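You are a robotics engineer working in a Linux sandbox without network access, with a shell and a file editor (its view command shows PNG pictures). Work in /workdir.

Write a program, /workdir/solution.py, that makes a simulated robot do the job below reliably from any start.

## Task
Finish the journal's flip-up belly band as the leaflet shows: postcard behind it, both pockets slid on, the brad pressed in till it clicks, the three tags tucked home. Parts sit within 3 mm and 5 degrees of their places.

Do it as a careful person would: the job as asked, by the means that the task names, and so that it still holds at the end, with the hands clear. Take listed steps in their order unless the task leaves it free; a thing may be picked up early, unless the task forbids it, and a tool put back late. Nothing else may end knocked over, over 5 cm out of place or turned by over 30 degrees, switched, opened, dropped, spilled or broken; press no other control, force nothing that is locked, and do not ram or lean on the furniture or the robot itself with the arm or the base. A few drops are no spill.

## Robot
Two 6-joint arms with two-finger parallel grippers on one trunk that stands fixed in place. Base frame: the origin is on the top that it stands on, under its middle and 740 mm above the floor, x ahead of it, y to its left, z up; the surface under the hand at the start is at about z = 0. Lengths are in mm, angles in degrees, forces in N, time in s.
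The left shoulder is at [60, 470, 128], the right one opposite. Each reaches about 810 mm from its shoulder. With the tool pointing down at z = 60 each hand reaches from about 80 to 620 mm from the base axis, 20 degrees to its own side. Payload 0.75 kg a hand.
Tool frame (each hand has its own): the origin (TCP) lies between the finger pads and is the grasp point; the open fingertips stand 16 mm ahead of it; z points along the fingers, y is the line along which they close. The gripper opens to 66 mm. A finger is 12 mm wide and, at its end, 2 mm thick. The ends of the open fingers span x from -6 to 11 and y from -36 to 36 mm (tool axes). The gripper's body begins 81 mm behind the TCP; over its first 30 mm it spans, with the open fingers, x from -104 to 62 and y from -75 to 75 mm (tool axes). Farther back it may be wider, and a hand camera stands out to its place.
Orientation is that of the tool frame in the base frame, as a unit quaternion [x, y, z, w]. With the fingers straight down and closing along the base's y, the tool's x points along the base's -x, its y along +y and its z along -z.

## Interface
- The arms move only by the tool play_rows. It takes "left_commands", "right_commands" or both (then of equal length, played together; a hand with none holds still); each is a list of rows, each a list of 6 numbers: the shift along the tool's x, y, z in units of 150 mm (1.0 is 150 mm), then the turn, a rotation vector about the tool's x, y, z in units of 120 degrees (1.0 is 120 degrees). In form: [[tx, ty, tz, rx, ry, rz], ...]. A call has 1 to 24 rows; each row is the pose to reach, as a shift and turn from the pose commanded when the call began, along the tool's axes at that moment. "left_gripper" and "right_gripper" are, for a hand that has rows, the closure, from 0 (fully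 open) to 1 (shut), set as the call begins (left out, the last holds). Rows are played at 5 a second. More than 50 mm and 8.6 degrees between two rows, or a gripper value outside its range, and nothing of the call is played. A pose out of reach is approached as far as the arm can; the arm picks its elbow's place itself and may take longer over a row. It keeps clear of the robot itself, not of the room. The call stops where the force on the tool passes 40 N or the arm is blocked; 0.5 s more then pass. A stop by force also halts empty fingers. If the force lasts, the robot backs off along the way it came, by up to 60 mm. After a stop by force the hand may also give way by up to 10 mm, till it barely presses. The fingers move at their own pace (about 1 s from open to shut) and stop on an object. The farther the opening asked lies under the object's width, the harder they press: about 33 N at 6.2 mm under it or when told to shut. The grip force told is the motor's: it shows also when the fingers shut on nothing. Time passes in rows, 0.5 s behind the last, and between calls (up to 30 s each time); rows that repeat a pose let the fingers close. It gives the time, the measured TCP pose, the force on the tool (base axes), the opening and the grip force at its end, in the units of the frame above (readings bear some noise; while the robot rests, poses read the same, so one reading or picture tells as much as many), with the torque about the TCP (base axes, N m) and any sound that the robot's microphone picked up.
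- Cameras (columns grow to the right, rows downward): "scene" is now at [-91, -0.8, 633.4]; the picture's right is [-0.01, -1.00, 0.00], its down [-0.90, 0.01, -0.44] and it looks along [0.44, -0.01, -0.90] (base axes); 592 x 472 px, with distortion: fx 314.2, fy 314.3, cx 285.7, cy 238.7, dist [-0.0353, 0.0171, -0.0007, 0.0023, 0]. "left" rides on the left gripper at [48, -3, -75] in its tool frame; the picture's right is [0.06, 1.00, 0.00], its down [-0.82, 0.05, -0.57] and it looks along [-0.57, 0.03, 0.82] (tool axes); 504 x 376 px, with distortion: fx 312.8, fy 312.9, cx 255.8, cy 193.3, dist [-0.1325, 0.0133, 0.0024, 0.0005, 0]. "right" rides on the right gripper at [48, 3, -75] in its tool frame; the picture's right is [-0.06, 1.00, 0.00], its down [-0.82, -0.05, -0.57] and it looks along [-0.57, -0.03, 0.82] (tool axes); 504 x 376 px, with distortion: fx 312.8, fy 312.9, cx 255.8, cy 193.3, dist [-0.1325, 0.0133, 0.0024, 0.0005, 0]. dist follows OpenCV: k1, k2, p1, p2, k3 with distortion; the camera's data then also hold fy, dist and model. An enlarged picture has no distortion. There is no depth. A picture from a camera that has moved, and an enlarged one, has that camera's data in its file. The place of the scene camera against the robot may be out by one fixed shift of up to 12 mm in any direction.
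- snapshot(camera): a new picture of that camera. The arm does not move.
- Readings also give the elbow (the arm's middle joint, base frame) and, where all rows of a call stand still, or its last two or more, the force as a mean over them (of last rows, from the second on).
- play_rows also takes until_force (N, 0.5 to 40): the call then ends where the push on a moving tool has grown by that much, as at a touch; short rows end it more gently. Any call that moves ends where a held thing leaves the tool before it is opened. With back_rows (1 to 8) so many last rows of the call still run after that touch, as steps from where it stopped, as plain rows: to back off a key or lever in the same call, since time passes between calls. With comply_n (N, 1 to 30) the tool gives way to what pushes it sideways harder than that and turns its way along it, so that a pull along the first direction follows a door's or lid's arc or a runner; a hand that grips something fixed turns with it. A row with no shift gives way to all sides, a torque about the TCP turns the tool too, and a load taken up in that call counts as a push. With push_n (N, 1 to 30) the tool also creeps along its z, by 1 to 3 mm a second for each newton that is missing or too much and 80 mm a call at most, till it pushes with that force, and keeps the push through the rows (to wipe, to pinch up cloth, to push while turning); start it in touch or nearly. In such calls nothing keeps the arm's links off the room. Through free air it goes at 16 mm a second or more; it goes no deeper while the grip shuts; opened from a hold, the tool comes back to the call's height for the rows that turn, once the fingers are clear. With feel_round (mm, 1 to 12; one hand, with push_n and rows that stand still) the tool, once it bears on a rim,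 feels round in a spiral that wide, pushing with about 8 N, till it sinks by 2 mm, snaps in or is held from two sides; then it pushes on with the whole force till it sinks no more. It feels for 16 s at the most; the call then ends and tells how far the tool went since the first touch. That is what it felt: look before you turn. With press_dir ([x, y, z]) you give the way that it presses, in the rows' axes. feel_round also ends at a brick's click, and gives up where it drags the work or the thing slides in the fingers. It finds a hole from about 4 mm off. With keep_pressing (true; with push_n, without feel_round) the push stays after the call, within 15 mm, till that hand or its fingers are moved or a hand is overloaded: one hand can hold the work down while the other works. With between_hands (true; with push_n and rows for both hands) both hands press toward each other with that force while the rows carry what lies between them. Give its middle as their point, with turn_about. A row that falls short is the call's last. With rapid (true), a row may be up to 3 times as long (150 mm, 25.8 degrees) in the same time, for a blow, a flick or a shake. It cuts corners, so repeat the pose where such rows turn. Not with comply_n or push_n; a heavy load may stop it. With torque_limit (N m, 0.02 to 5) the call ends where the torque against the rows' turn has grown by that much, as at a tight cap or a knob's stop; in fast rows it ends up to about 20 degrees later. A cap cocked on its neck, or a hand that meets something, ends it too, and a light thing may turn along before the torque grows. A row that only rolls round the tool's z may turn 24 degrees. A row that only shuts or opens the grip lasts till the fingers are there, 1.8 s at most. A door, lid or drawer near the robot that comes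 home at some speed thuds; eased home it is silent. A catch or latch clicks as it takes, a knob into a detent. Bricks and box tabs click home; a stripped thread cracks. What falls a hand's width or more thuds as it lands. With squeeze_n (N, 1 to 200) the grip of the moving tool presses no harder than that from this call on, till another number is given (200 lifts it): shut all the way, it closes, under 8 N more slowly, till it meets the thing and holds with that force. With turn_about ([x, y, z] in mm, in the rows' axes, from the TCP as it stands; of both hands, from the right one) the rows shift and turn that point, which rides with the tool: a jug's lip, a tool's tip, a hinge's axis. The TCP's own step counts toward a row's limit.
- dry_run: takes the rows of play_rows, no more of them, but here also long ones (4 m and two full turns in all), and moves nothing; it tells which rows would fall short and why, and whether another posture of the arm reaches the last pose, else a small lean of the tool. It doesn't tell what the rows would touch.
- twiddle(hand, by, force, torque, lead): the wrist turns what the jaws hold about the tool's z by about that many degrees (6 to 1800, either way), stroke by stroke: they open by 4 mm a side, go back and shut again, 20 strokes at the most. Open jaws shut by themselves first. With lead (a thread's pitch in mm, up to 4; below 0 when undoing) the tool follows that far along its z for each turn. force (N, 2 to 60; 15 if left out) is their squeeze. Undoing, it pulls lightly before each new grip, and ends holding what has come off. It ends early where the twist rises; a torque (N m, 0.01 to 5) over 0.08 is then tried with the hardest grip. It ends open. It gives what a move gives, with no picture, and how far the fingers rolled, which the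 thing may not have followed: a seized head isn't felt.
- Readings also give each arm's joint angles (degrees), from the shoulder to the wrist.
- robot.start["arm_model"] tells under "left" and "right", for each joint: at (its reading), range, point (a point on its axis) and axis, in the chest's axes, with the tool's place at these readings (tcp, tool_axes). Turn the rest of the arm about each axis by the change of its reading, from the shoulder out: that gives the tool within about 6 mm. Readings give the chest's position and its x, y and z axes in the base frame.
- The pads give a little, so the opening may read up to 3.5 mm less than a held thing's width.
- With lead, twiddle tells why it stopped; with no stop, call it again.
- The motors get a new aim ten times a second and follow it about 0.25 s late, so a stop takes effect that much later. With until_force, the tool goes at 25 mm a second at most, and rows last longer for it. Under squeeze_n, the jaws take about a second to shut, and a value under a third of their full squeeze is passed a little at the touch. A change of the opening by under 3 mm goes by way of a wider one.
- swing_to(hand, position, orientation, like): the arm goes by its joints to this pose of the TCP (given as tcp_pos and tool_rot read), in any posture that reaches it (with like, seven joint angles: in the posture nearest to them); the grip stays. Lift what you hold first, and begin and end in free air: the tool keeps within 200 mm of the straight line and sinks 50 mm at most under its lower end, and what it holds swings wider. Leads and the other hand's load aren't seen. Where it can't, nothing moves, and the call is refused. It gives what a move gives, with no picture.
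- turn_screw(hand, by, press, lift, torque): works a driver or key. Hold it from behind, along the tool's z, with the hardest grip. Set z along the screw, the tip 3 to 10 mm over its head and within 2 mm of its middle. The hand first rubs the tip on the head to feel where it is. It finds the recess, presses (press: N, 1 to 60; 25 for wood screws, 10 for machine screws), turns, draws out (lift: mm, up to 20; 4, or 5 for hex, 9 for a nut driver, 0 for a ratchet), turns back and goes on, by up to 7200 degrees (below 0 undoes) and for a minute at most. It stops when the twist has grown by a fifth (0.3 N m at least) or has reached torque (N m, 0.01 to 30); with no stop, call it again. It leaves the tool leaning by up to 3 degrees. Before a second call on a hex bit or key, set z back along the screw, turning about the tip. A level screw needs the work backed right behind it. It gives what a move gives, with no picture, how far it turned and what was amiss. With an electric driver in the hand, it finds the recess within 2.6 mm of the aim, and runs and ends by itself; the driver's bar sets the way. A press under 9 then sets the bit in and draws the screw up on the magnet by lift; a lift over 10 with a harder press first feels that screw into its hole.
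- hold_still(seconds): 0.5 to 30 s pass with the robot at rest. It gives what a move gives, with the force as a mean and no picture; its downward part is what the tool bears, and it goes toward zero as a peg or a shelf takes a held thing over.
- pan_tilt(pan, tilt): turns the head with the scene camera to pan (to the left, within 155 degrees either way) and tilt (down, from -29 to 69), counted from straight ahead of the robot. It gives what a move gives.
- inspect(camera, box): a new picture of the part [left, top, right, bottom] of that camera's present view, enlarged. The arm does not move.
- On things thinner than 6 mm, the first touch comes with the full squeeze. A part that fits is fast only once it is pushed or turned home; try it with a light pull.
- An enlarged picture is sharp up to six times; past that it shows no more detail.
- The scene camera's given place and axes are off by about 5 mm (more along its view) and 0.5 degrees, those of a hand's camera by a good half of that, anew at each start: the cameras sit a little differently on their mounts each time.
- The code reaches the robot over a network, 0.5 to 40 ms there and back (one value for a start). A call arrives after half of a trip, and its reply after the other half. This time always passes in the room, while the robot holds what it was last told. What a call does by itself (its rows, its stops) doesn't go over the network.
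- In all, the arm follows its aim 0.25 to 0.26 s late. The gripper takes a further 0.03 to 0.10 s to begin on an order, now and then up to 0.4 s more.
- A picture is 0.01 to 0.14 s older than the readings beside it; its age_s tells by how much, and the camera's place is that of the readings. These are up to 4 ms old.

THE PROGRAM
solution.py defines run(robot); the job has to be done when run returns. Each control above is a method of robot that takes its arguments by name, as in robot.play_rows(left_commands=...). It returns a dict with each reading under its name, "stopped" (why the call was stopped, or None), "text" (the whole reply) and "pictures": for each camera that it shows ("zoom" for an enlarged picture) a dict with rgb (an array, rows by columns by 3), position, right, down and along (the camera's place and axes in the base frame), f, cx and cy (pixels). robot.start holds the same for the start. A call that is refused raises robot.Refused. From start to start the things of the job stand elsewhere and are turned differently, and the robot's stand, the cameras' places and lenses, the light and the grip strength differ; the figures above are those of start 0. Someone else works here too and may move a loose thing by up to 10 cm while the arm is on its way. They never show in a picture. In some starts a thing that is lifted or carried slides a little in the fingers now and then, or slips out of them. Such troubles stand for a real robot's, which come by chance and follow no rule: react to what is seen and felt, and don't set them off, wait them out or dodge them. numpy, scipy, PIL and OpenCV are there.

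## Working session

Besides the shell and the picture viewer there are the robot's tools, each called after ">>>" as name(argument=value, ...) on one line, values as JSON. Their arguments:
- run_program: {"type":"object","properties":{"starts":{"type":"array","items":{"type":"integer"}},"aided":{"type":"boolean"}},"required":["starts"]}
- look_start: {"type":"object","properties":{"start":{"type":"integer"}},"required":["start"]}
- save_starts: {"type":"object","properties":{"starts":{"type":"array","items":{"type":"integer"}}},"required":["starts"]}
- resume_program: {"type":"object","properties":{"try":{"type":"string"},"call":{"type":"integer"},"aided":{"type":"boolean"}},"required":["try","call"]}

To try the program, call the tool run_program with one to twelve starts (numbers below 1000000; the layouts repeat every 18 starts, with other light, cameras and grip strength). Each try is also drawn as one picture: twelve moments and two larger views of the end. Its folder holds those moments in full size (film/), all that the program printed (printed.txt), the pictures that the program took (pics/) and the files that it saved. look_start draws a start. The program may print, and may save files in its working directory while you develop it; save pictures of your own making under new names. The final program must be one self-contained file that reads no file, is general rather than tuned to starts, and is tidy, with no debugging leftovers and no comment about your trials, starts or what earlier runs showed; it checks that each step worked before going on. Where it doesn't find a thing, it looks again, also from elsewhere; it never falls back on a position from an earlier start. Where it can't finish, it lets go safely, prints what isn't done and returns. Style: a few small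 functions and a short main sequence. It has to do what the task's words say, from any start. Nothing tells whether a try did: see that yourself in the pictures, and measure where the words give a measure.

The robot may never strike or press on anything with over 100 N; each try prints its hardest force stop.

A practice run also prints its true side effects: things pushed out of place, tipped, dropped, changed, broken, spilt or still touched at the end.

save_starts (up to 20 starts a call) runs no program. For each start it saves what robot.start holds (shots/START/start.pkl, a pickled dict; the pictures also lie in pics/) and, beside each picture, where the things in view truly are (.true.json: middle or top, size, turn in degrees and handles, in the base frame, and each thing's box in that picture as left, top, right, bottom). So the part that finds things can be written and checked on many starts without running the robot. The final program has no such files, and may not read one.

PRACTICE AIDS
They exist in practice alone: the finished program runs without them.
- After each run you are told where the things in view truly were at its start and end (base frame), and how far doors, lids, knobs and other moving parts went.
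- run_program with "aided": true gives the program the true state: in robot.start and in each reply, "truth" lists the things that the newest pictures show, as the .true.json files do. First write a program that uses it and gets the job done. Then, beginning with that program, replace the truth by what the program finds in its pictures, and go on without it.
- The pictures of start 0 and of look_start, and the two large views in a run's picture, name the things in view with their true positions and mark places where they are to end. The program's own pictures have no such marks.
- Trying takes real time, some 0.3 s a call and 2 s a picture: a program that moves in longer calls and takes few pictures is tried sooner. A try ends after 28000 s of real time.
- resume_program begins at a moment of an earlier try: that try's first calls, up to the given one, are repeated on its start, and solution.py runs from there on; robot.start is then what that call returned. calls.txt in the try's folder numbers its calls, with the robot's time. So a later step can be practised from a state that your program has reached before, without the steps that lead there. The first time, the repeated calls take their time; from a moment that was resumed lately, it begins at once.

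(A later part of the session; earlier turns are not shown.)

```bash
cd /workdir; cat build.sh; wc -l src/*; cat src/a_geo.py src/b_vis.py
```

```text
#!/bin/bash
cd /workdir/src; if [ "$1" = final ]; then cat [a-y]_*.py > ../solution.py; else cat [a-y]_*.py z_debug.py $1 > ../solution.py; fi; python -m py_compile ../solution.py
   53 src/a_geo.py
  143 src/b_vis.py
   77 src/c_shapes.py
  126 src/d_arm.py
  230 src/e_task.py
   43 src/z_debug.py
  672 total
import copy

import cv2
import numpy as np
from numpy.linalg import inv, norm
from scipy.optimize import least_squares
from scipy.spatial.transform import Rotation


class Trouble(Exception):
    """A step has not worked; the message says how."""


# ---------------------------------------------------------------- poses (4 x 4, mm)

def pose(p=(0, 0, 0), R=np.eye(3)):
    T = np.eye(4)
    T[:3, :3], T[:3, 3] = R, p
    return T


def rot(vector):
    return Rotation.from_rotvec(vector).as_matrix()


def at(x=0, y=0, z=0, yaw=0, pitch=0, roll=0):
    return pose((x, y, z), Rotation.from_euler('ZYX', [yaw, pitch, roll], degrees=True).as_matrix())


def apply(T, points):
    return np.asarray(points) @ T[:3, :3].T + T[:3, 3]


def twist(A, B):
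    """The shift and the turn (rad), in the outer axes, that take pose A to pose B."""
    return np.r_[B[:3, 3] - A[:3, 3], Rotation.from_matrix(B[:3, :3] @ A[:3, :3].T).as_rotvec()]


def moved(T, by):
    return pose(T[:3, 3] + by[:3], rot(by[3:]) @ T[:3, :3])


def yaw_of(T):
    return np.degrees(np.arctan2(T[1, 0], T[0, 0]))


def tilt_of(T):
    return np.degrees(np.arccos(np.clip(T[2, 2], -1, 1)))


def spread(xy, z, tilt, yaw):
    """Covariance of a pose from its standard deviations in mm and degrees."""
    return np.diag(np.r_[xy, xy, z, np.radians([tilt, tilt, yaw])] ** 2)


# ---------------------------------------------------------------- seeing

class Camera:
    """One of the robot's cameras."""

    def __init__(self, robot, name):
        self.robot, self.name, self.lens = robot, name, robot.start['pictures'][name]

    def picture(self, place, points, margin):
        """An enlarged picture of these points and a margin (mm) round them, the camera being at place."""
        d = apply(inv(place), np.atleast_2d(points))
        d[:, 2] = np.maximum(d[:, 2], 30)
        rays = np.clip(d[:, :2] / d[:, 2:], -1, 1)
        pixels = self.lens['f'] * rays * (1 + self.lens['dist'][0] * (rays ** 2).sum(1, keepdims=True))
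        size = np.array(self.lens['rgb'].shape[1::-1])
        pad = self.lens['f'] * margin / np.median(d[:, 2])
        low, high = (np.clip(p + [self.lens['cx'], self.lens['cy']], 0, size)
                     for p in (pixels.min(0) - pad, pixels.max(0) + pad))
        half = size / 2 * np.clip(((high - low) / size).max(), 1 / 6, 1)
        middle = np.clip((low + high) / 2, half, size - half)
        reply = self.robot.inspect(camera=self.name, box=np.r_[middle - half, middle + half].tolist())
        return Picture(reply['pictures']['zoom'], place)


def camera_place(data):
    return pose(data['position'], Rotation.from_matrix(np.c_[data['right'], data['down'], data['along']]).as_matrix())


class Picture:
    """An undistorted picture, kept as log colours so that light and colour cast cancel at edges."""

    def __init__(self, data, camera):
        self.log = np.log(cv2.GaussianBlur(data['rgb'].astype(np.float32), (0, 0), 0.6) + 12)
        self.f, self.centre, self.camera = data['f'], np.array([data['cx'], data['cy']]), camera

    def pixels(self, points):
        d = apply(inv(self.camera), points)
        return self.centre + self.f * d[..., :2] / np.maximum(d[..., 2:], 1)

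    def sample(self, pixels):
        flat = pixels.reshape(len(pixels), -1, 2).astype(np.float32)
        colours = cv2.remap(self.log, flat, None, cv2.INTER_LINEAR, borderValue=(np.nan,) * 3)
        return colours.reshape(*pixels.shape[:-1], 3)

    def without(self, *bodies):
        """The same picture with the convex hulls of these sets of points blanked."""
        other = copy.copy(self)
        other.log = self.log.copy()
        for points in bodies:
            hull = cv2.convexHull(np.int32(np.clip(self.pixels(points), -9999, 9999)))
            cv2.fillConvexPoly(other.log, hull, (np.nan,) * 3)
            cv2.polylines(other.log, [hull], True, (np.nan,) * 3, 4)
        return other


def silhouette(shape, T, eye):
    """The ends of a shape's edge pieces as seen from eye: the lower edge where a side face shows."""
    a, b, up = apply(T, shape[:, :3]), apply(T, shape[:, 3:6]), T[:3, 2]
    facing = (np.cross(b - a, up) * (eye - a)).sum(1) > 0
    drop = np.outer((facing == (up @ (eye - T[:3, 3]) > 0)) * shape[:, 6], up)
    return a - drop, b - drop


def search(picture, shape, T, reach, turn):
    """Slide and turn a shape in its plane, by up to reach (mm) and turn (degrees); best pose and score."""
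    size = norm(shape[:, :2], axis=1).max()
    cell, top, eye = max(size / 20, reach / 200), T[2, 3] + np.median(shape[:, 2]), picture.camera[:3, 3]
    shifts, margin = int(reach / cell) + 1, int((size + 20) / cell)
    n = 2 * (shifts + margin) + 1
    line = (np.arange(3 * n) - 3 * n // 2) * cell / 3
    x, y = np.meshgrid(T[0, 3] + line, T[1, 3] + line)
    plan = cv2.resize(picture.sample(picture.pixels(np.dstack([x, y, 0 * x + top]))), (n, n),
                      interpolation=cv2.INTER_AREA)
    slopes = {}
    for key in set(map(tuple, shape[:, 7:])):
        gy, gx = np.nan_to_num(np.gradient(cv2.GaussianBlur(plan @ np.float32(key), (3, 3), 0.5)))
        slopes[key] = np.array([gx, gy]) / (np.hypot(gx, gy) + 0.04)
    best, pieces = (-1, T), shape[::len(shape) // 70 + 1]
    for yaw in np.arange(-turn, turn + 1, 4):
        U = moved(T, np.r_[0, 0, 0, 0, 0, np.radians(yaw)])
        a, b = (eye + (p - eye) * (top - eye[2]) / (p[:, 2:] - eye[2]) for p in silhouette(pieces, U, eye))
        cells = np.clip(np.round(((a + b) / 2 - T[:3, 3]) / cell), -margin, margin).astype(int) + margin
        along = np.float32((b - a) / norm(b - a, axis=1, keepdims=True))
        score = 0
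        for (i, j, _), (dx, dy, _), key in zip(cells, along, pieces[:, 7:]):
            gx, gy = slopes[tuple(key)][:, j:j + 2 * shifts + 1, i:i + 2 * shifts + 1]
            score = score + dx * gy - dy * gx
        j, i = np.unravel_index(score.argmax(), score.shape)
        if score[j, i] / len(pieces) > best[0]:
            best = score[j, i] / len(pieces), at((i - shifts) * cell, (j - shifts) * cell) @ U
    return best[::-1]


def find_edges(picture, shape, T, reach):
    """For each edge piece in view: its middle, the plane through the camera in which the picture
    shows its edge (normal and offset), how clear that edge is, and the size of a pixel there."""
    eye, axes = picture.camera[:3, 3], picture.camera[:3, :3]
    a, b = silhouette(shape, T, eye)
    pa, pb = picture.pixels(a), picture.pixels(b)
    shown = np.isfinite(picture.sample(np.stack([pa, pb], axis=1))).all((1, 2))
    if not shown.any():
        return np.zeros((0, 9))
    middle, pa, pb, key = (a + b)[shown] / 2, pa[shown], pb[shown], shape[shown, 7:]
    out = (pb - pa)[:, ::-1] * [-1, 1] / norm(pb - pa, axis=1, keepdims=True)
    out *= np.sign(T[:3, 2] @ (eye - T[:3, 3]))
    pixel = (middle - eye) @ axes[:, 2] / picture.f
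    radius = np.clip(reach / pixel, 1.5, 60)
    k = np.arange(-radius.max() - 2, radius.max() + 2, 0.5)
    strip = pa[:, None] + np.linspace(0, 1, 7)[:, None] * (pb - pa)[:, None]
    profile = np.median(picture.sample(strip[:, :, None] + k[:, None] * out[:, None, None]), axis=1)
    step, k = np.nan_to_num(profile[:, :-4] - profile[:, 4:]), k[2:-2]
    strength = np.maximum((step * key[:, None]).sum(2), 0)
    near = np.maximum(1 - 0.6 * (k / radius[:, None]) ** 2, 0) * (abs(k) <= radius[:, None])
    peaks = (strength[:, 1:-1] >= np.maximum(strength[:, :-2], strength[:, 2:])) * (strength * near)[:, 1:-1]
    i = peaks.argmax(1) + 1
    left, peak, right = (strength[np.arange(len(i)), i + d] for d in (-1, 0, 1))
    offset = k[i] + 0.25 * np.clip((right - left) / (2 * peak - left - right + 1e-6), -1, 1)
    found = (pa + pb) / 2 + offset[:, None] * out - picture.centre
    normal = np.c_[out, -(found * out).sum(1) / picture.f] @ axes.T
    return np.c_[middle, normal, normal @ eye, np.clip(peaks.max(1) / 0.06, 0, 1) ** 2, pixel]


def fit(pictures, shape, T, doubt, reach):
    """Fit a shape's pose to the edges in pictures, from pose T with covariance doubt.
    Returns the pose, the share of the edges in view that bear it out, and its new covariance."""
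    start, firmness = T, inv(doubt)
    for r in np.geomspace(reach, min(reach, 0.5), 5):
        edges = np.vstack([find_edges(p, shape, T, r) for p in pictures])
        if len(edges) < 6:
            return start, 0, doubt
        points, normal, offset, clear, pixel = apply(inv(T), edges[:, :3]), edges[:, 3:6], *edges[:, 6:].T
        noise = np.hypot(0.08, 0.4 * pixel)
        for slack in np.geomspace(0.7, 0.25, 5) * r:
            arms = points @ T[:3, :3].T
            miss = offset - ((arms + T[:3, 3]) * normal).sum(1)
            J = np.c_[normal, np.cross(arms, normal)]
            width = np.hypot(slack, 2 * noise)
            weight = clear / (1 + (miss / width) ** 2) ** 2 / (0.5 * width) ** 2
            information = firmness + J.T @ (weight[:, None] * J)
            T = moved(T, np.linalg.solve(information, J.T @ (weight * miss) + firmness @ twist(T, start)))
    return T, np.mean(clear * (abs(miss) < width)), inv(information)
```

```bash
cd /workdir; cat src/c_shapes.py src/d_arm.py
```

```text
# ---------------------------------------------------------------- the things' outlines

# Colour keys: weights of log red, green and blue that are higher on a thing than around it.
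YELLOW, MAGENTA, BLUE, GREEN = (.5, .5, -1), (.5, -1.2, .7), (-1, 0, 1), (-1, 1, 0)
KRAFT, PALE, BRIGHT, DARK = (.4, .3, -1), (-.2, -.1, .7), (.15, .15, .15), (-.15, -.15, -.15)


def outline(corners, top, thickness, key, step=4):
    """Edge pieces of a counter-clockwise polygon; each row: both ends, the thickness, the colour key."""
    rows = []
    for a, b in zip(corners, np.roll(corners, -1, axis=0)):
        cuts = np.linspace(a, b, int(norm(b - a) / step) + 2)
        rows += [np.r_[p, top, q, top, thickness, key] for p, q in zip(cuts, cuts[1:])]
    return np.array(rows)


def box(x0, x1, y0, y1):
    return np.array([(x0, y0), (x1, y0), (x1, y1), (x0, y1)])


def circle(x, y, radius, n=20):
    angles = np.linspace(0, 2 * np.pi, n, endpoint=False)
    return np.c_[np.cos(angles), np.sin(angles)] * radius * (1 + 3.3 / n ** 2) + (x, y)


def mirrored(half):
    return np.array(half + [(x, -y) for x, y in half[::-1]], float)


def placed(shape, T):
    return np.c_[apply(T, shape[:, :3]), apply(T, shape[:, 3:6]), shape[:, 6:]]


def card(corners, key, button_x, button_key):
    return np.vstack([outline(corners, 1.5, 1.5, key), outline(circle(button_x, 0, 7.4), 10.3, 8.8, button_key)])


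def pocket(key):
    body, lip = outline(box(-29, 19, -28, 28), 9.8, 9.8, KRAFT), outline(box(19, 29, -28, 28), 5.7, 5.7, KRAFT)
    walls = np.vstack([body, lip])
    return np.vstack([outline(box(-28.5, 18.5, -27.5, 27.5), 9.8, 0, key, 3),
                      walls[(walls[:, 0] != 19) | (walls[:, 3] != 19)]])


def fingertips(half_opening):
    """The outline of both fingertips in the hand's frame, as the hand's camera sees them."""
    one = np.array([(-6.9, 5.8, 10), (-4.9, 1.6, 0), (-4.9, -0.2, 0), (5.1, -0.2, 0), (7.9, 0.6, 10)])
    rows = []
    for corners in (one + (0, half_opening, 0), ((one + (0, half_opening, 0)) * (1, -1, 1))[::-1]):
        for a, b in zip(corners, corners[1:]):
            cuts = np.linspace(a, b, 5)
            rows += [np.r_[p, q, 0, DARK] for p, q in zip(cuts, cuts[1:])]
    return np.array(rows)


def body(shape, T):
    """Points whose hull is about the space that a shape takes up."""
    return apply(T, np.vstack([shape[:, :3], shape[:, :3] - shape[:, 6:7] * (0, 0, 1)]))


FINGER = np.array([(-5, 0, 0), (5, 0, 0), (-5, 2, 0), (-20, 33, 75), (26, 5, 75), (26, 60, 60)])
TAG = mirrored([(38, 11.5), (28, 21.5), (-34, 21.5), (-38, 17.5)])
SHAPES = {
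    'postcard': card(box(-52, 52, -35, 35), YELLOW, -42, DARK),
    'rose pocket': pocket(MAGENTA),
    'blue pocket': pocket(BLUE),
    'kraft tag': card(TAG, YELLOW, 28, PALE),
    'striped tag': card(TAG, GREEN, 28, GREEN),
    'dotted tag': card(TAG, MAGENTA, 28, YELLOW),
    'brad': outline(circle(0, 0, 8), 18, 8, YELLOW),
    'journal': np.vstack([outline(box(3.55, 116.5, -114, 114), 24, 0, PALE, 6),
                          outline(box(-116.5, -3.55, -114, 114), 24, 0, BRIGHT, 6),
                          outline(box(-89.8, -42.8, -87.5, -32.5), 28, 0, GREEN)]),
}
BAND = placed(outline(mirrored([(112, 6), (100.5, 13.8), (-106, 13.8)]), 29.3, 1.6, YELLOW), at(60, yaw=-90))


# ---------------------------------------------------------------- an arm

# The hand's frame in the tool's: between the fingertips, z up the fingers, the camera on its -x side.
TIP = pose((3.6, 0, 16), np.diag([-1., 1, -1]))
JOINTS = [0, 1, 3, 4, 5, 6]


class Arm:
    """An arm with its hand camera. Its soft joints are led through their friction and steered by the
    readings; the readings' own errors (offset, shift) and the camera's place (eye) are calibrated."""

    def __init__(self, robot, side):
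        self.robot, self.side, self.camera = robot, side, Camera(robot, side)
        model, chest = robot.start['arm_model'][side], np.array(robot.start['chest position'])
        self.zero, self.range = np.radians(model['at'])[JOINTS], np.radians(model['range'])[JOINTS]
        self.points, self.axes = np.array(model['point'])[JOINTS] + chest, np.array(model['axis'])[JOINTS]
        self.home = pose(model['tcp'] + chest, Rotation.from_matrix(np.transpose(model['tool_axes'])).as_matrix())
        self.offset, self.shift, self.bias = np.zeros(6), np.zeros(3), np.zeros(6)
        self.read(robot.start)
        self.aim = self.q
        self.eye = inv(self.chain(self.q)[0] @ TIP) @ camera_place(robot.start['pictures'][side])

    def chain(self, q):
        """The tool's pose and Jacobian at joint angles q."""
        T, axes, points = np.eye(4), [], []
        for axis, point, angle in zip(self.axes, self.points, q - self.zero):
            axes.append(T[:3, :3] @ axis)
            points.append(apply(T, point))
            R = rot(axis / norm(axis) * angle)
            T = T @ pose(point - R @ point, R)
        T = T @ self.home
        return T, np.vstack([np.cross(axes, T[:3, 3] - points).T, np.transpose(axes)])

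    def read(self, reply):
        q = np.radians(reply[self.side + '_joint angles'])[JOINTS]
        T, J = self.chain(q)
        miss = reply[self.side + '_tcp_pos'] - T[:3, 3]
        self.q = q + J[:3].T @ np.linalg.solve(J[:3] @ J[:3].T + 2e4 * np.eye(3), miss)
        self.opening = reply[self.side + '_grip_width']

    @property
    def hand(self):
        return pose(self.shift) @ self.chain(self.q + self.offset)[0] @ TIP

    def angles(self, hand, q=None):
        """The joint readings at which the hand has this pose, or None if it is out of reach."""
        goal = pose(-self.shift) @ hand @ inv(TIP)
        if q is None:
            bearing = np.arctan2(*(goal[:2, 3] - self.points[0, :2])[::-1])
            roll = (bearing - np.radians(yaw_of(hand)) + np.pi) % (2 * np.pi) - np.pi
            q = np.array([self.q[0], 0.3, 1.6, 0, 1.2, roll])
        for _ in range(40):
            T, J = self.chain(q + self.offset)
            change = np.linalg.solve(J, twist(T, goal))
            q = q + change / max(1, abs(change).max() / 0.3)
            if abs(change).max() < 1e-6:
                inside = (q > self.range[:, 0] + 0.04).all() and (q < self.range[:, 1] - 0.04).all()
                return q if inside and q[2] > np.radians(22) else None
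        return None

    def lead(self, goal, q):
        """The command that takes the joints from q to goal against sag and friction."""
        far = (norm(self.chain(goal)[0][:2, 3] - self.points[0, :2]) - 320) / 170
        sag = np.radians([0, -0.2 - 0.65 * far, 0, 0, 0, 0])
        friction = np.radians([0.13, 0.8 + 0.25 * far, 0.33, 0.12, 0.12, 0.15])
        return goal + sag + self.bias + friction * np.clip((goal - q) / np.radians(0.1), -1, 1)

    def play(self, commands, **options):
        for first in range(0, len(commands), 24):
            start = inv(self.chain(self.aim)[0])
            rows = [twist(np.eye(4), start @ self.chain(q)[0]) / np.repeat([150, np.radians(120)], 3)
                    for q in commands[first:first + 24]]
            reply = self.robot.play_rows(**{self.side + '_commands': np.array(rows).tolist()}, **options)
            self.read(reply)
            self.aim = commands[first:first + 24][-1]
            if reply['stopped']:
                self.aim, self.bias = self.q, np.zeros(6)
                raise Trouble(f"the {self.side} arm was stopped: {reply['stopped']}")
        return reply

    def path(self, goal, stride, turn):
        """Joint angles along the straight way to a hand pose."""
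        start, path = self.hand, [self.q]
        way = twist(start, goal)
        n = int(max(norm(way[:3]) / stride, np.degrees(norm(way[3:])) / turn)) + 1
        for i in range(1, n + 1):
            path.append(self.angles(moved(start, way * i / n), path[-1]))
            if path[-1] is None:
                raise Trouble(f'the {self.side} hand cannot reach {goal[:3, 3].round()}')
        return path

    def move(self, goal, stride=22):
        """Go straight through free air."""
        path = self.path(goal, stride, 5)
        commands = [self.lead(q, before) for before, q in zip(path, path[1:])]
        self.play(commands + commands[-1:])

    def step(self, q):
        self.play([self.lead(q, self.q)] * 2)
        self.bias = np.clip(self.bias + 0.4 * np.clip(q - self.q, -0.004, 0.004), -0.03, 0.03)

    def glide(self, goal, stride=5, within=0.4, patience=12):
        """Go straight in short, checked steps, then settle till the hand is within so many mm."""
        path = self.path(goal, stride, 2)
        for q in path[1:]:
            self.step(q)
        for _ in range(patience):
            if norm(twist(self.hand, goal) * [0.7, 0.7, 1, 30, 30, 30]) < within:
                break
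            self.step(path[-1])

    def rest(self):
        """Take the lead out of the command, so that the joints stop creeping."""
        self.play([self.lead(self.q, self.q)])

    def grip(self, opening, squeeze=200):
        """Set the opening (mm); 0 shuts the fingers with that squeeze (N)."""
        self.play([self.lead(self.q, self.q)] * 7, squeeze_n=squeeze, **{self.side + '_gripper': 1 - opening / 66})

    def picture(self, points, margin):
        """A picture of these points from the hand's camera, with the fingers blanked."""
        hand, finger = self.hand, FINGER + (0, self.opening / 2, 0)
        picture = self.camera.picture(hand @ self.eye, points, margin)
        return picture.without(apply(hand, finger), apply(hand, finger * (1, -1, 1)))
```

```bash
cd /workdir; cat src/e_task.py src/z_debug.py; cat dev/show.py dev/t.py
```

```text
# ---------------------------------------------------------------- finding things

PAGE = 24
CRUISE = 75
PARKED = {'left': at(190, 400, 250, yaw=-30), 'right': at(190, -430, 250, yaw=30)}


def level(T):
    return at(*T[:3, 3], yaw_of(T))


def raised(T, by):
    return at(z=by) @ T


class Desk:
    """The robot and what it knows of where things are."""

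    def __init__(self, robot):
        self.robot, self.scene = robot, Camera(robot, 'scene')
        self.left, self.right = Arm(robot, 'left'), Arm(robot, 'right')
        self.where = {}
        self.outlook = None
        self.fixtures = SHAPES['journal']

    def shape(self, name):
        return self.fixtures if name == 'journal' else SHAPES[name]


def survey(desk, name):
    """Find a thing with the scene camera: near its last place first, then all over the table."""
    shape, height = desk.shape(name), {'journal': 0, 'brad': 10}.get(name, 15)
    areas = [(at(270, 70 if name == 'journal' else -200, height), 170), (at(270, -20, height), 380)]
    for middle, reach in areas:
        wide = desk.scene.picture(desk.outlook, middle[:3, 3], reach * 0.8 + norm(shape[:, :2], axis=1).max())
        T, _ = search(wide, shape, middle, reach, 0 if name == 'brad' else 180)
        close = desk.scene.picture(desk.outlook, body(shape, T), 30)
        doubt = spread(5, 15, 1, 3) if name == 'journal' else spread(4, 0.5, 0.3, 3)
        T, support, _ = fit([close], shape, T, doubt, 9 if name == 'journal' else 4)
        if support > 0.55:
            desk.where[name] = T
            return T
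    raise Trouble(f'the {name} is not to be seen')


def observe(desk, arm, name, hiding=(), near=None, loose=1):
    """Measure a thing with a hand's camera and return its pose."""
    shape, T = desk.shape(name), desk.where[name]
    picture = arm.picture(body(shape, T) if near is None else near, 12 * loose).without(*hiding)
    found, support, _ = fit([picture], shape, T, spread(2 * loose, 2 * loose, 1, 2), 3 * loose)
    if support < 0.5:
        picture = arm.picture(body(shape, T), 50).without(*hiding)
        found, _ = search(picture, shape, T, 50, 12)
        found, support, _ = fit([picture], shape, found, spread(4, 8, 2, 3), 6)
    if support < 0.45:
        raise Trouble(f'the {name} is not where it was')
    desk.where[name] = found
    return found


def calibrate_eye(arm):
    """Find where the camera sits on the hand, from the open fingertips."""
    tips, hand = fingertips(33), arm.hand
    pictures = [arm.camera.picture(hand @ arm.eye, apply(hand, (0, y, 3)), 16) for y in (-33, 33)]
    T = hand
    for reach in (6, 1.5):
        T, support, _ = fit(pictures, tips, T, spread(3, 3, 0.01, 0.01), reach)
    if support < 0.5:
        raise Trouble(f'the {arm.side} camera does not show the fingertips')
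    arm.eye = inv(T) @ hand @ arm.eye


def sight_journal(desk, arm):
    """The hand's true pose, from a view of the whole journal; the hand may lean some degrees off."""
    J, hand = desk.where['journal'], arm.hand
    picture, best = arm.picture(body(desk.fixtures, J), 60), (0, None)
    for lean in [(0, 0)] + [(4 * np.cos(a), 4 * np.sin(a)) for a in np.arange(6) * np.pi / 3]:
        guess = moved(hand, np.radians([0, 0, 0, *lean, 0]))
        picture.camera = guess @ arm.eye
        T, _ = search(picture, desk.fixtures, J, 45, 8)
        T, _, _ = fit([picture], desk.fixtures, T, spread(8, 10, 4, 3), 12)
        T, support, _ = fit([picture], desk.fixtures, T, spread(3, 5, 2, 2), 2)
        best = max(best, (support, J @ inv(T) @ guess), key=lambda x: x[0])
        if support > 0.75:
            break
    return best[1] if best[0] > 0.6 else None


def calibrate(desk, arm):
    """Find the errors of an arm's joint readings, from views of the journal."""
    side, sights = (1 if arm.side == 'right' else -1), []
    for u, v, z, yaw, pitch in [(60, -70, 150, 45, 0), (90, -30, 110, 90, -15), (60, -100, 90, 0, 0)]:
        goal = desk.where['journal'] @ at(side * u, v, z, 90 + side * yaw, pitch)
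        if arm.angles(goal) is None:
            continue
        arm.move(goal)
        arm.glide(goal, within=2, patience=3)
        if not sights:
            calibrate_eye(arm)
        true = sight_journal(desk, arm)
        if true is None:
            continue
        sights.append((arm.q, true))

        def misses(x):
            off = [twist(pose(x[6:]) @ arm.chain(q + x[:6])[0] @ TIP, T) for q, T in sights]
            return np.r_[(off / np.repeat([0.6, 0.003], 3)).ravel(),
                         x / np.r_[np.radians([0.7, 0.6, 0.7, 2.3, 2, 2.6]), 8, 8, 3]]
        x = least_squares(misses, np.zeros(9), loss='soft_l1').x
        arm.offset, arm.shift = x[:6], x[6:]
    if not sights:
        raise Trouble(f'the {arm.side} camera does not show the journal')


def park(arm):
    if arm.hand[2, 3] < CRUISE:
        arm.move(raised(arm.hand, CRUISE - arm.hand[2, 3]))
    arm.move(PARKED[arm.side])


def get_ready(desk):
    """Lift both hands clear, level the scene camera on the journal, and calibrate both arms."""
    for arm in (desk.left, desk.right):
        arm.move(at(-90) @ arm.hand)
        park(arm)
    desk.robot.pan_tilt(pan=0, tilt=58)
    desk.outlook = camera_place(desk.robot.snapshot(camera='scene')['pictures']['scene'])
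    J = survey(desk, 'journal')
    desk.where['journal'] = at(*J[:2, 3], 0, yaw_of(J))
    desk.outlook = desk.where['journal'] @ inv(J) @ desk.outlook
    for arm in (desk.left, desk.right):
        calibrate(desk, arm)
        park(arm)


# ---------------------------------------------------------------- handling

def hop(arm, goal, height=CRUISE):
    """Rise, cross over and come down to goal."""
    height = max(height, goal[2, 3])
    if arm.hand[2, 3] < height - 5:
        arm.move(raised(arm.hand, height - arm.hand[2, 3]))
    arm.move(raised(goal, height - goal[2, 3]))
    if height > goal[2, 3] + 1:
        arm.move(goal)


class Hold:
    """A part in a hand."""

    def __init__(self, desk, arm, name, inhand):
        self.desk, self.arm, self.name, self.inhand = desk, arm, name, inhand

    @property
    def pose(self):
        return self.arm.hand @ self.inhand

    def hand_for(self, goal):
        return goal @ inv(self.inhand)

    def body(self):
        return body(SHAPES[self.name], self.pose)

    def check(self):
        """Measure how the part sits in the fingers."""
        picture = self.arm.picture(self.body(), 6)
        T, support, _ = fit([picture], SHAPES[self.name], self.pose, spread(1.5, 1.5, 2, 2), 3)
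        if support < 0.4 or self.arm.opening < 8:
            raise Trouble(f'the {self.name} is not in the fingers as it should be')
        self.inhand = inv(self.arm.hand) @ T

    def sight(self, name, near=None):
        """Measure another thing past the held part."""
        return observe(self.desk, self.arm, name, [self.body()], near)


def pick(desk, arm, name, grasp, squeeze, opening=66):
    """Take a part with the hand at grasp (in the part's frame) and lift it."""
    hop(arm, raised(level(desk.where[name]) @ grasp, 50))
    arm.grip(66)
    arm.move(raised(level(observe(desk, arm, name, loose=2)) @ grasp, 22))
    arm.glide(raised(desk.where[name] @ grasp, 14), within=1)
    goal = observe(desk, arm, name) @ grasp
    arm.glide(raised(goal, 2), within=0.8)
    arm.glide(goal)
    hold = Hold(desk, arm, name, inv(arm.hand) @ desk.where[name])
    arm.grip(0, squeeze)
    arm.glide(raised(arm.hand, 12), within=3)
    hold.check()
    return hold


def lay_postcard(desk):
    arm, place = desk.right, at(60, 5, PAGE)
    survey(desk, 'postcard')
    hold = pick(desk, arm, 'postcard', at(-42, 0, 4, 180, -15), 15)
    hop(arm, hold.hand_for(raised(desk.where['journal'] @ place, 25)))
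    for height, within in ((5, 1), (2, 0.5), (-0.3, 0.5)):
        hold.check()
        arm.glide(hold.hand_for(raised(hold.sight('journal') @ place, height)), within=within, patience=6)
    desk.where['postcard'] = hold.pose
    arm.grip(40)
    arm.glide(raised(arm.hand, 12), within=3)
    arm.move(raised(arm.hand, 50))
    print('postcard', desc(inv(observe(desk, arm, 'journal')) @ observe(desk, arm, 'postcard')))


def fold_band(desk):
    arm = desk.right
    J = desk.where['journal']

    def on_arc(angle):
        return J @ at(60, 106 - 185 * np.cos(np.radians(angle)), 28 + 185 * np.sin(np.radians(angle)), 150, -30)
    arm.move(J @ at(170, 0, 200, 150, -30))
    arm.grip(0)
    arm.move(J @ at(170, 165, 205, 150, -30))
    for angle in range(110, 45, -10):
        arm.move(on_arc(angle), stride=10)
    arm.move(raised(arm.hand, 20))


def run(robot):
    desk = Desk(robot)
    get_ready(desk)
    lay_postcard(desk)
    fold_band(desk)
    park(desk.right)
    survey(desk, 'journal')


# ======== debug layer (development only)
import pickle, time as _time, sys as _sys
np.set_printoptions(precision=2, suppress=True, linewidth=200)
_log = open('log.txt', 'w'); _n = [0]; _calls = [0]; _t0 = _time.time(); _truth = {}
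def desc(T): return np.r_[T[:3, 3], Rotation.from_matrix(T[:3, :3]).as_euler('ZYX', degrees=True)]
def log(*a): print(f'[{_calls[0]} {_time.time() - _t0:.0f}s]', *a, file=_log, flush=True)
_print = print
def print(*a, **k):
    _print(*a, **k)
    if 'file' not in k: log('PRINT', *a)
_pinit = Picture.__init__
def _pi(self, data, camera):
    _pinit(self, data, camera); _n[0] += 1; self.n = _n[0]; self.rgb = data['rgb']
Picture.__init__ = _pi
_fit = fit; _fits = []
def fit(pictures, shape, T, doubt, reach):
    out = _fit(pictures, shape, T, doubt, reach)
    f = _sys._getframe(1); name = f.f_locals.get('name') or getattr(f.f_locals.get('self'), 'name', '')
    d = twist(T, out[0]); sd = np.sqrt(np.diag(out[2])); k = len(_fits)
    log(f'fit{k} pic{pictures[0].n} {f.f_code.co_name} {name} sup {out[1]:.2f} at', desc(out[0]).round(1), 'd', np.r_[d[:3], np.degrees(d[3:])].round(1))
    _fits.append(0)
    pickle.dump(dict(pics=[dict(rgb=p.rgb, f=p.f, cx=p.centre[0], cy=p.centre[1], camera=p.camera, mask=np.packbits(np.isnan(p.log[..., 0]))) for p in pictures], shape=shape, T0=T, T=out[0], sup=out[1], doubt=doubt, reach=reach, name=name, by=f.f_code.co_name), open(f'fit{k}.pkl', 'wb'))
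    return out
class _Spy:
    def __init__(s, robot): s._r = robot; s.start = robot.start; s.Refused = robot.Refused
    def __getattr__(s, n):
        def call(**k):
            r = getattr(s._r, n)(**k); _calls[0] += 1
            head = r['text'].split('time:')[0].strip() if n == 'play_rows' else ''
            known = ('time', 'left', 'right', 'chest', 'head', 'stopped', 'text', 'truth', 'pictures')
            extra = {a: b for a, b in r.items() if not a.startswith(known)} if n == 'play_rows' else {}
            if head or extra: log('NOTE', head[:300], extra)
            for t in r.get('truth', []):
                v = (t['centre'], t.get('yaw'), t.get('tilt'), t.get('now'))
                if _truth.get(t['name']) != v and n != 'play_rows':
                    if t['name'] in _truth and t['name'] != getattr(s, 'quiet', ''): log('   true', t['name'], *[x for x in v if x is not None])
                    _truth[t['name']] = v
            return r
        return call
_run = run
def run(robot): _run(_Spy(robot)); log('end')
# show.py run scale cols fit numbers...
exec(open('/workdir/dev/t.py').read())
def loadfit(run,k):
    d=pickle.load(open(glob.glob(f'/workdir/runs/{run}*')[0]+f'/fit{k}.pkl','rb')); ps=[]
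    for x in d['pics']:
        p=Picture(x,x['camera']); p.rgb=x['rgb']; m=np.unpackbits(x['mask'])[:p.log.size//3].reshape(p.log.shape[:2])>0; p.log[m]=np.nan; p.m=m; ps.append(p)
    return d,ps
if __name__=='__main__':
    ims=[]; sc=float(sys.argv[2])
    for k in sys.argv[4:]:
        d,ps=loadfit(sys.argv[1],k.rstrip('n'))
        for p in ps:
            p.rgb=p.rgb.copy(); p.rgb[p.m,2]=np.minimum(p.rgb[p.m,2].astype(int)+40,255)
            im=draw(p,[] if k[-1]=='n' else [(d['shape'],d['T'])],sc); cv2.putText(im,f"{k} {d['name']} {d['sup']:.2f}",(3,14),0,.5,(0,255,255),1); ims.append(im)
    sheet(ims,int(sys.argv[3]))
import pickle,glob,sys,time
for f in ('a_geo','b_vis','c_shapes'): exec(open(f'/workdir/src/{f}.py').read())
np.set_printoptions(precision=2,suppress=True,linewidth=200)
TN={'postcard':'fern postcard','rose pocket':'rose pocket','blue pocket':'blue pocket','kraft tag':'kraft button tag','striped tag':'striped button tag','dotted tag':'dotted button tag','brad':'brass brad','journal':'open journal'}
def cam(d): return pose(d['position'],Rotation.from_matrix(np.array([d['right'],d['down'],d['along']]).T).as_matrix())
def load(f):
    r=pickle.load(open(f,'rb')); d=list(r['pictures'].values())[0]; p=Picture(d,cam(d)); p.rgb=d['rgb']; return p,r
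def true_pose(r,n):
    t=[t for t in r['truth'] if t['name']==TN[n]]
    if t: t=t[0]; return at(*t['centre'][:2],t['foot_top_z'][0],t.get('yaw',0))
def draw(p,items,sc=1):
    im=cv2.resize(p.rgb[:,:,::-1],None,fx=sc,fy=sc,interpolation=cv2.INTER_CUBIC)
    for shape,T in items:
        a,b=silhouette(shape,T,p.camera[:3,3]); u=np.clip((p.pixels((a+b)/2)+.5)*sc-.5,-999,9999)
        for x in u: cv2.circle(im,tuple(np.round(x*16).astype(int).tolist()),16,(0,255,0),-1,cv2.LINE_AA,4)
    return im
def sheet(ims,cols,n='a'):
    H=max(i.shape[0] for i in ims);W=max(i.shape[1] for i in ims)
    ims=[np.pad(i,((0,H-i.shape[0]),(0,W-i.shape[1]),(0,0))) for i in ims]; ims+=[ims[0]*0]*(-len(ims)%cols)
    cv2.imwrite(f'/workdir/pics/{n}.png',np.vstack([np.hstack(ims[i:i+cols]) for i in range(0,len(ims),cols)]))
def desc(T): return np.r_[T[:3,3],Rotation.from_matrix(T[:3,:3]).as_euler('ZYX',degrees=True)]
def tool(r,s): return pose(r[s+'_tcp_pos'],Rotation.from_quat(r[s+'_tool_rot']).as_matrix())
def mounts():
    o={}
    for side in('left','right'):
        Cs=[inv(tool(st,side))@cam(st['pictures'][side]) for st in (pickle.load(open(f'/workdir/shots/{s}/start.pkl','rb')) for s in range(18))]
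        o[side]=pose(np.mean([C[:3,3] for C in Cs],0),Rotation.from_matrix([C[:3,:3] for C in Cs]).mean().as_matrix()); o[side+'_sd']=np.std([twist(o[side],C) for C in Cs],0)
    return o
```

```bash
cd /workdir; ls runs/019_start0 | head -30; cat runs/019_start0/log.txt | tail -40; cat runs/019_start0/calls.txt | tail -30; ls runs; ls pics
```

```text
calls.txt
film
film.png
fit0.pkl
fit1.pkl
fit10.pkl
fit11.pkl
fit12.pkl
fit13.pkl
fit14.pkl
fit15.pkl
fit16.pkl
fit17.pkl
fit18.pkl
fit19.pkl
fit2.pkl
fit20.pkl
fit21.pkl
fit22.pkl
fit23.pkl
fit24.pkl
fit25.pkl
fit26.pkl
fit27.pkl
fit28.pkl
fit29.pkl
fit3.pkl
fit4.pkl
fit5.pkl
fit6.pkl
[8 17s] fit0 pic2 survey journal sup 0.94 at [ 275.3   84.6   12.9 -101.9   -0.3   -0.3] d [-11.   -1.7  12.9  -0.3   0.3   2.1]
[13 24s] fit1 pic3 calibrate_eye  sup 0.72 at [220.9 158.7 153.  -56.7  -0.2  -0. ] d [ 2.4 -0.7  1.6  0.  -0.  -0. ]
[13 24s] fit2 pic3 calibrate_eye  sup 0.75 at [220.9 158.7 152.9 -56.7  -0.2  -0. ] d [ 0. -0. -0.  0. -0. -0.]
[14 24s] fit3 pic5 sight_journal  sup 0.82 at [274.1  78.5   0.4 -98.   -3.   -0.7] d [-1.3 -6.1  0.4 -2.8  1.1 -0.1]
[14 25s] fit4 pic5 sight_journal  sup 0.82 at [274.1  78.5   0.4 -98.   -3.   -0.7] d [-0.  0.  0.  0.  0.  0.]
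[18 31s] fit5 pic6 sight_journal  sup 0.86 at [ 277.9   83.7    0.8 -101.6   -0.4    0.8] d [-5.6 -0.9  0.8 -0.6 -0.7  0.3]
[18 31s] fit6 pic6 sight_journal  sup 0.86 at [ 277.9   83.7    0.8 -101.6   -0.4    0.8] d [-0. -0.  0. -0. -0.  0.]
[21 38s] fit7 pic7 sight_journal  sup 0.88 at [ 274.6   85.4   -1.4 -101.8    0.3   -0.5] d [-0.8  0.8 -1.4  0.4  0.4  0.1]
[21 38s] fit8 pic7 sight_journal  sup 0.88 at [ 274.6   85.4   -1.4 -101.8    0.4   -0.5] d [ 0. -0. -0.  0.  0.  0.]
[29 54s] fit9 pic8 calibrate_eye  sup 0.75 at [195.1  43.7 144.   33.3   0.1  -0.3] d [ 0.   2.6 -3.8 -0.  -0.   0. ]
[29 54s] fit10 pic8 calibrate_eye  sup 0.75 at [195.1  43.7 144.   33.3   0.1  -0.3] d [ 0.  0. -0. -0. -0.  0.]
[30 54s] fit11 pic10 sight_journal  sup 0.95 at [264.7 107.6   1.5 -99.8   2.9  -3. ] d [-2.5 -1.4  1.5  3.3  2.5 -1.8]
[30 54s] fit12 pic10 sight_journal  sup 0.96 at [264.7 107.6   1.5 -99.8   2.9  -3. ] d [-0.  0.  0. -0. -0.  0.]
[33 60s] fit13 pic11 sight_journal  sup 0.92 at [ 275.1   83.5   -0.2 -101.9    0.2    0.3] d [-0.3 -1.1 -0.2  0.1 -0.4 -0.1]
[33 60s] fit14 pic11 sight_journal  sup 0.92 at [ 275.1   83.5   -0.2 -101.9    0.2    0.3] d [-0.  0.  0.  0.  0.  0.]
[36 68s] fit15 pic12 sight_journal  sup 0.95 at [ 274.5   85.8    0.7 -101.9    0.4   -0.3] d [-0.8  1.2  0.7  0.5  0.3  0. ]
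[36 68s] fit16 pic12 sight_journal  sup 0.95 at [ 274.5   85.8    0.7 -101.9    0.4   -0.3] d [-0.  0.  0.  0.  0.  0.]
[39 76s] fit17 pic14 survey postcard sup 0.84 at [ 216.7 -163.7   13.9  -94.9   -0.6   -2. ] d [ 3.1 -1.3 -1.1 -0.4  2.1  1.1]
[43 85s] fit18 pic15 observe postcard sup 0.94 at [ 213.8 -163.2   15.2  -94.7    0.3    0.3] d [-2.9  0.5  1.3  0.7 -2.4  0.2]
[48 90s] fit19 pic16 observe postcard sup 0.93 at [ 213.3 -162.9   15.   -94.8    0.6    0.4] d [-0.5  0.3 -0.2  0.3 -0.2 -0.1]
[70 123s]    true fern postcard [220.0, -159.0, 31.0] -92.0 0
[70 123s]    true dotted button tag [273.0, -239.0, 20.0] -96.0 0
[70 123s] fit20 pic17 check postcard sup 0.89 at [ 213.7 -162.6   29.   -93.7   -2.9    0.7] d [ 1.4  1.3  2.9 -3.3 -0.4  1.5]
[74 132s]    true fern postcard [272.0, 29.0, 52.0] -100.0 3
[74 132s] fit21 pic18 check postcard sup 0.93 at [ 267.    25.4   48.3 -100.1    2.6   -0.3] d [ 1.2  0.2 -2.4  2.7 -0.5  1.5]
[75 133s] fit22 pic19 observe journal sup 0.97 at [ 275.4   84.3   -0.6 -101.9    0.     0.3] d [ 0.1 -0.3 -0.6 -0.1 -0.3 -0. ]
[81 141s]    true fern postcard [273.0, 28.0, 32.0] -102.0 0
[81 141s] fit23 pic20 check postcard sup 0.93 at [ 267.9   24.5   28.3 -101.6    0.1   -0.1] d [ 0.2  0.2 -0.1  0.2  0.3  0.1]
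[82 142s] fit24 pic21 observe journal sup 0.86 at [ 274.8   84.4   -0.4 -102.1   -0.     0.4] d [-0.6  0.1  0.2 -0.  -0.1 -0.2]
[86 147s]    true fern postcard [273.0, 28.0, 29.0] -102.0 1
[86 147s] fit25 pic22 check postcard sup 0.95 at [ 267.6   24.6   25.6 -102.    -0.2    1. ] d [-0.1  0.1 -0.1 -0.1 -0.5 -0. ]
[87 147s]    true fern postcard [272.0, 28.0, 29.0] -102.0 1
[87 147s] fit26 pic23 observe journal sup 0.76 at [ 275.2   85.    -0.9 -102.5    0.1    0.8] d [ 0.4  0.6 -0.5  0.  -0.4 -0.4]
[100 165s]    true fern postcard [272.0, 29.0, 27.0] -102.0 0
[100 165s] fit27 pic24 observe journal sup 0.96 at [ 276.2   84.    -0.2 -101.9   -0.1    0.3] d [ 1.  -0.9  0.7 -0.1  0.5  0.5]
[101 166s] fit28 pic25 observe postcard sup 0.97 at [ 267.6   24.8   23.5 -102.3   -0.3    0.3] d [ 0.8 -0.7 -0.3 -0.4  0.5  0.2]
[101 166s] PRINT postcard [59.73  3.96 23.67 -0.31 -0.28  0.01]
[114 197s]    true belly band [267.0, 30.0, 28.0] -0.0
[115 199s] fit29 pic27 survey journal sup 0.92 at [ 275.3   84.6    0.  -101.9    0.     0. ] d [-2.8 -1.7  0.   0.  -0.   2.1]
[115 199s] end
86 99.8 s inspect
87 99.9 s inspect
88 100.8 s play_rows
89 101.8 s play_rows
90 102.7 s play_rows
91 103.6 s play_rows
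92 104.6 s play_rows
93 105.5 s play_rows
94 106.4 s play_rows
95 108.3 s play_rows
96 109.3 s play_rows
97 110.2 s play_rows
98 111.2 s play_rows
99 112.5 s play_rows
100 112.5 s inspect
101 112.6 s inspect
102 115.2 s play_rows
103 117.1 s play_rows
104 119.5 s play_rows
105 122.4 s play_rows
106 124.0 s play_rows
107 125.5 s play_rows
108 127.0 s play_rows
109 128.6 s play_rows
110 130.1 s play_rows
111 131.6 s play_rows
112 132.6 s play_rows
113 137.8 s play_rows
114 137.8 s inspect
115 137.9 s inspect
002_start0
003_start0
004_start0
004_start1
004_start2
004_start3
004_start4
004_start5
004_start6
004_start7
004_start8
005_start10
005_start11
005_start12
005_start13
005_start14
005_start15
005_start16
005_start17
005_start9
006_start1
007_start1
008_start1
009_start1
010_start1
011_start1
012_start1
013_start1
014_start1
015_start1
016_start1
017_start0
017_start13
017_start5
018_start0
019_start0
a.png
b.png
jb.png
leaf.png
m0.png
m1.png
m2.png
```

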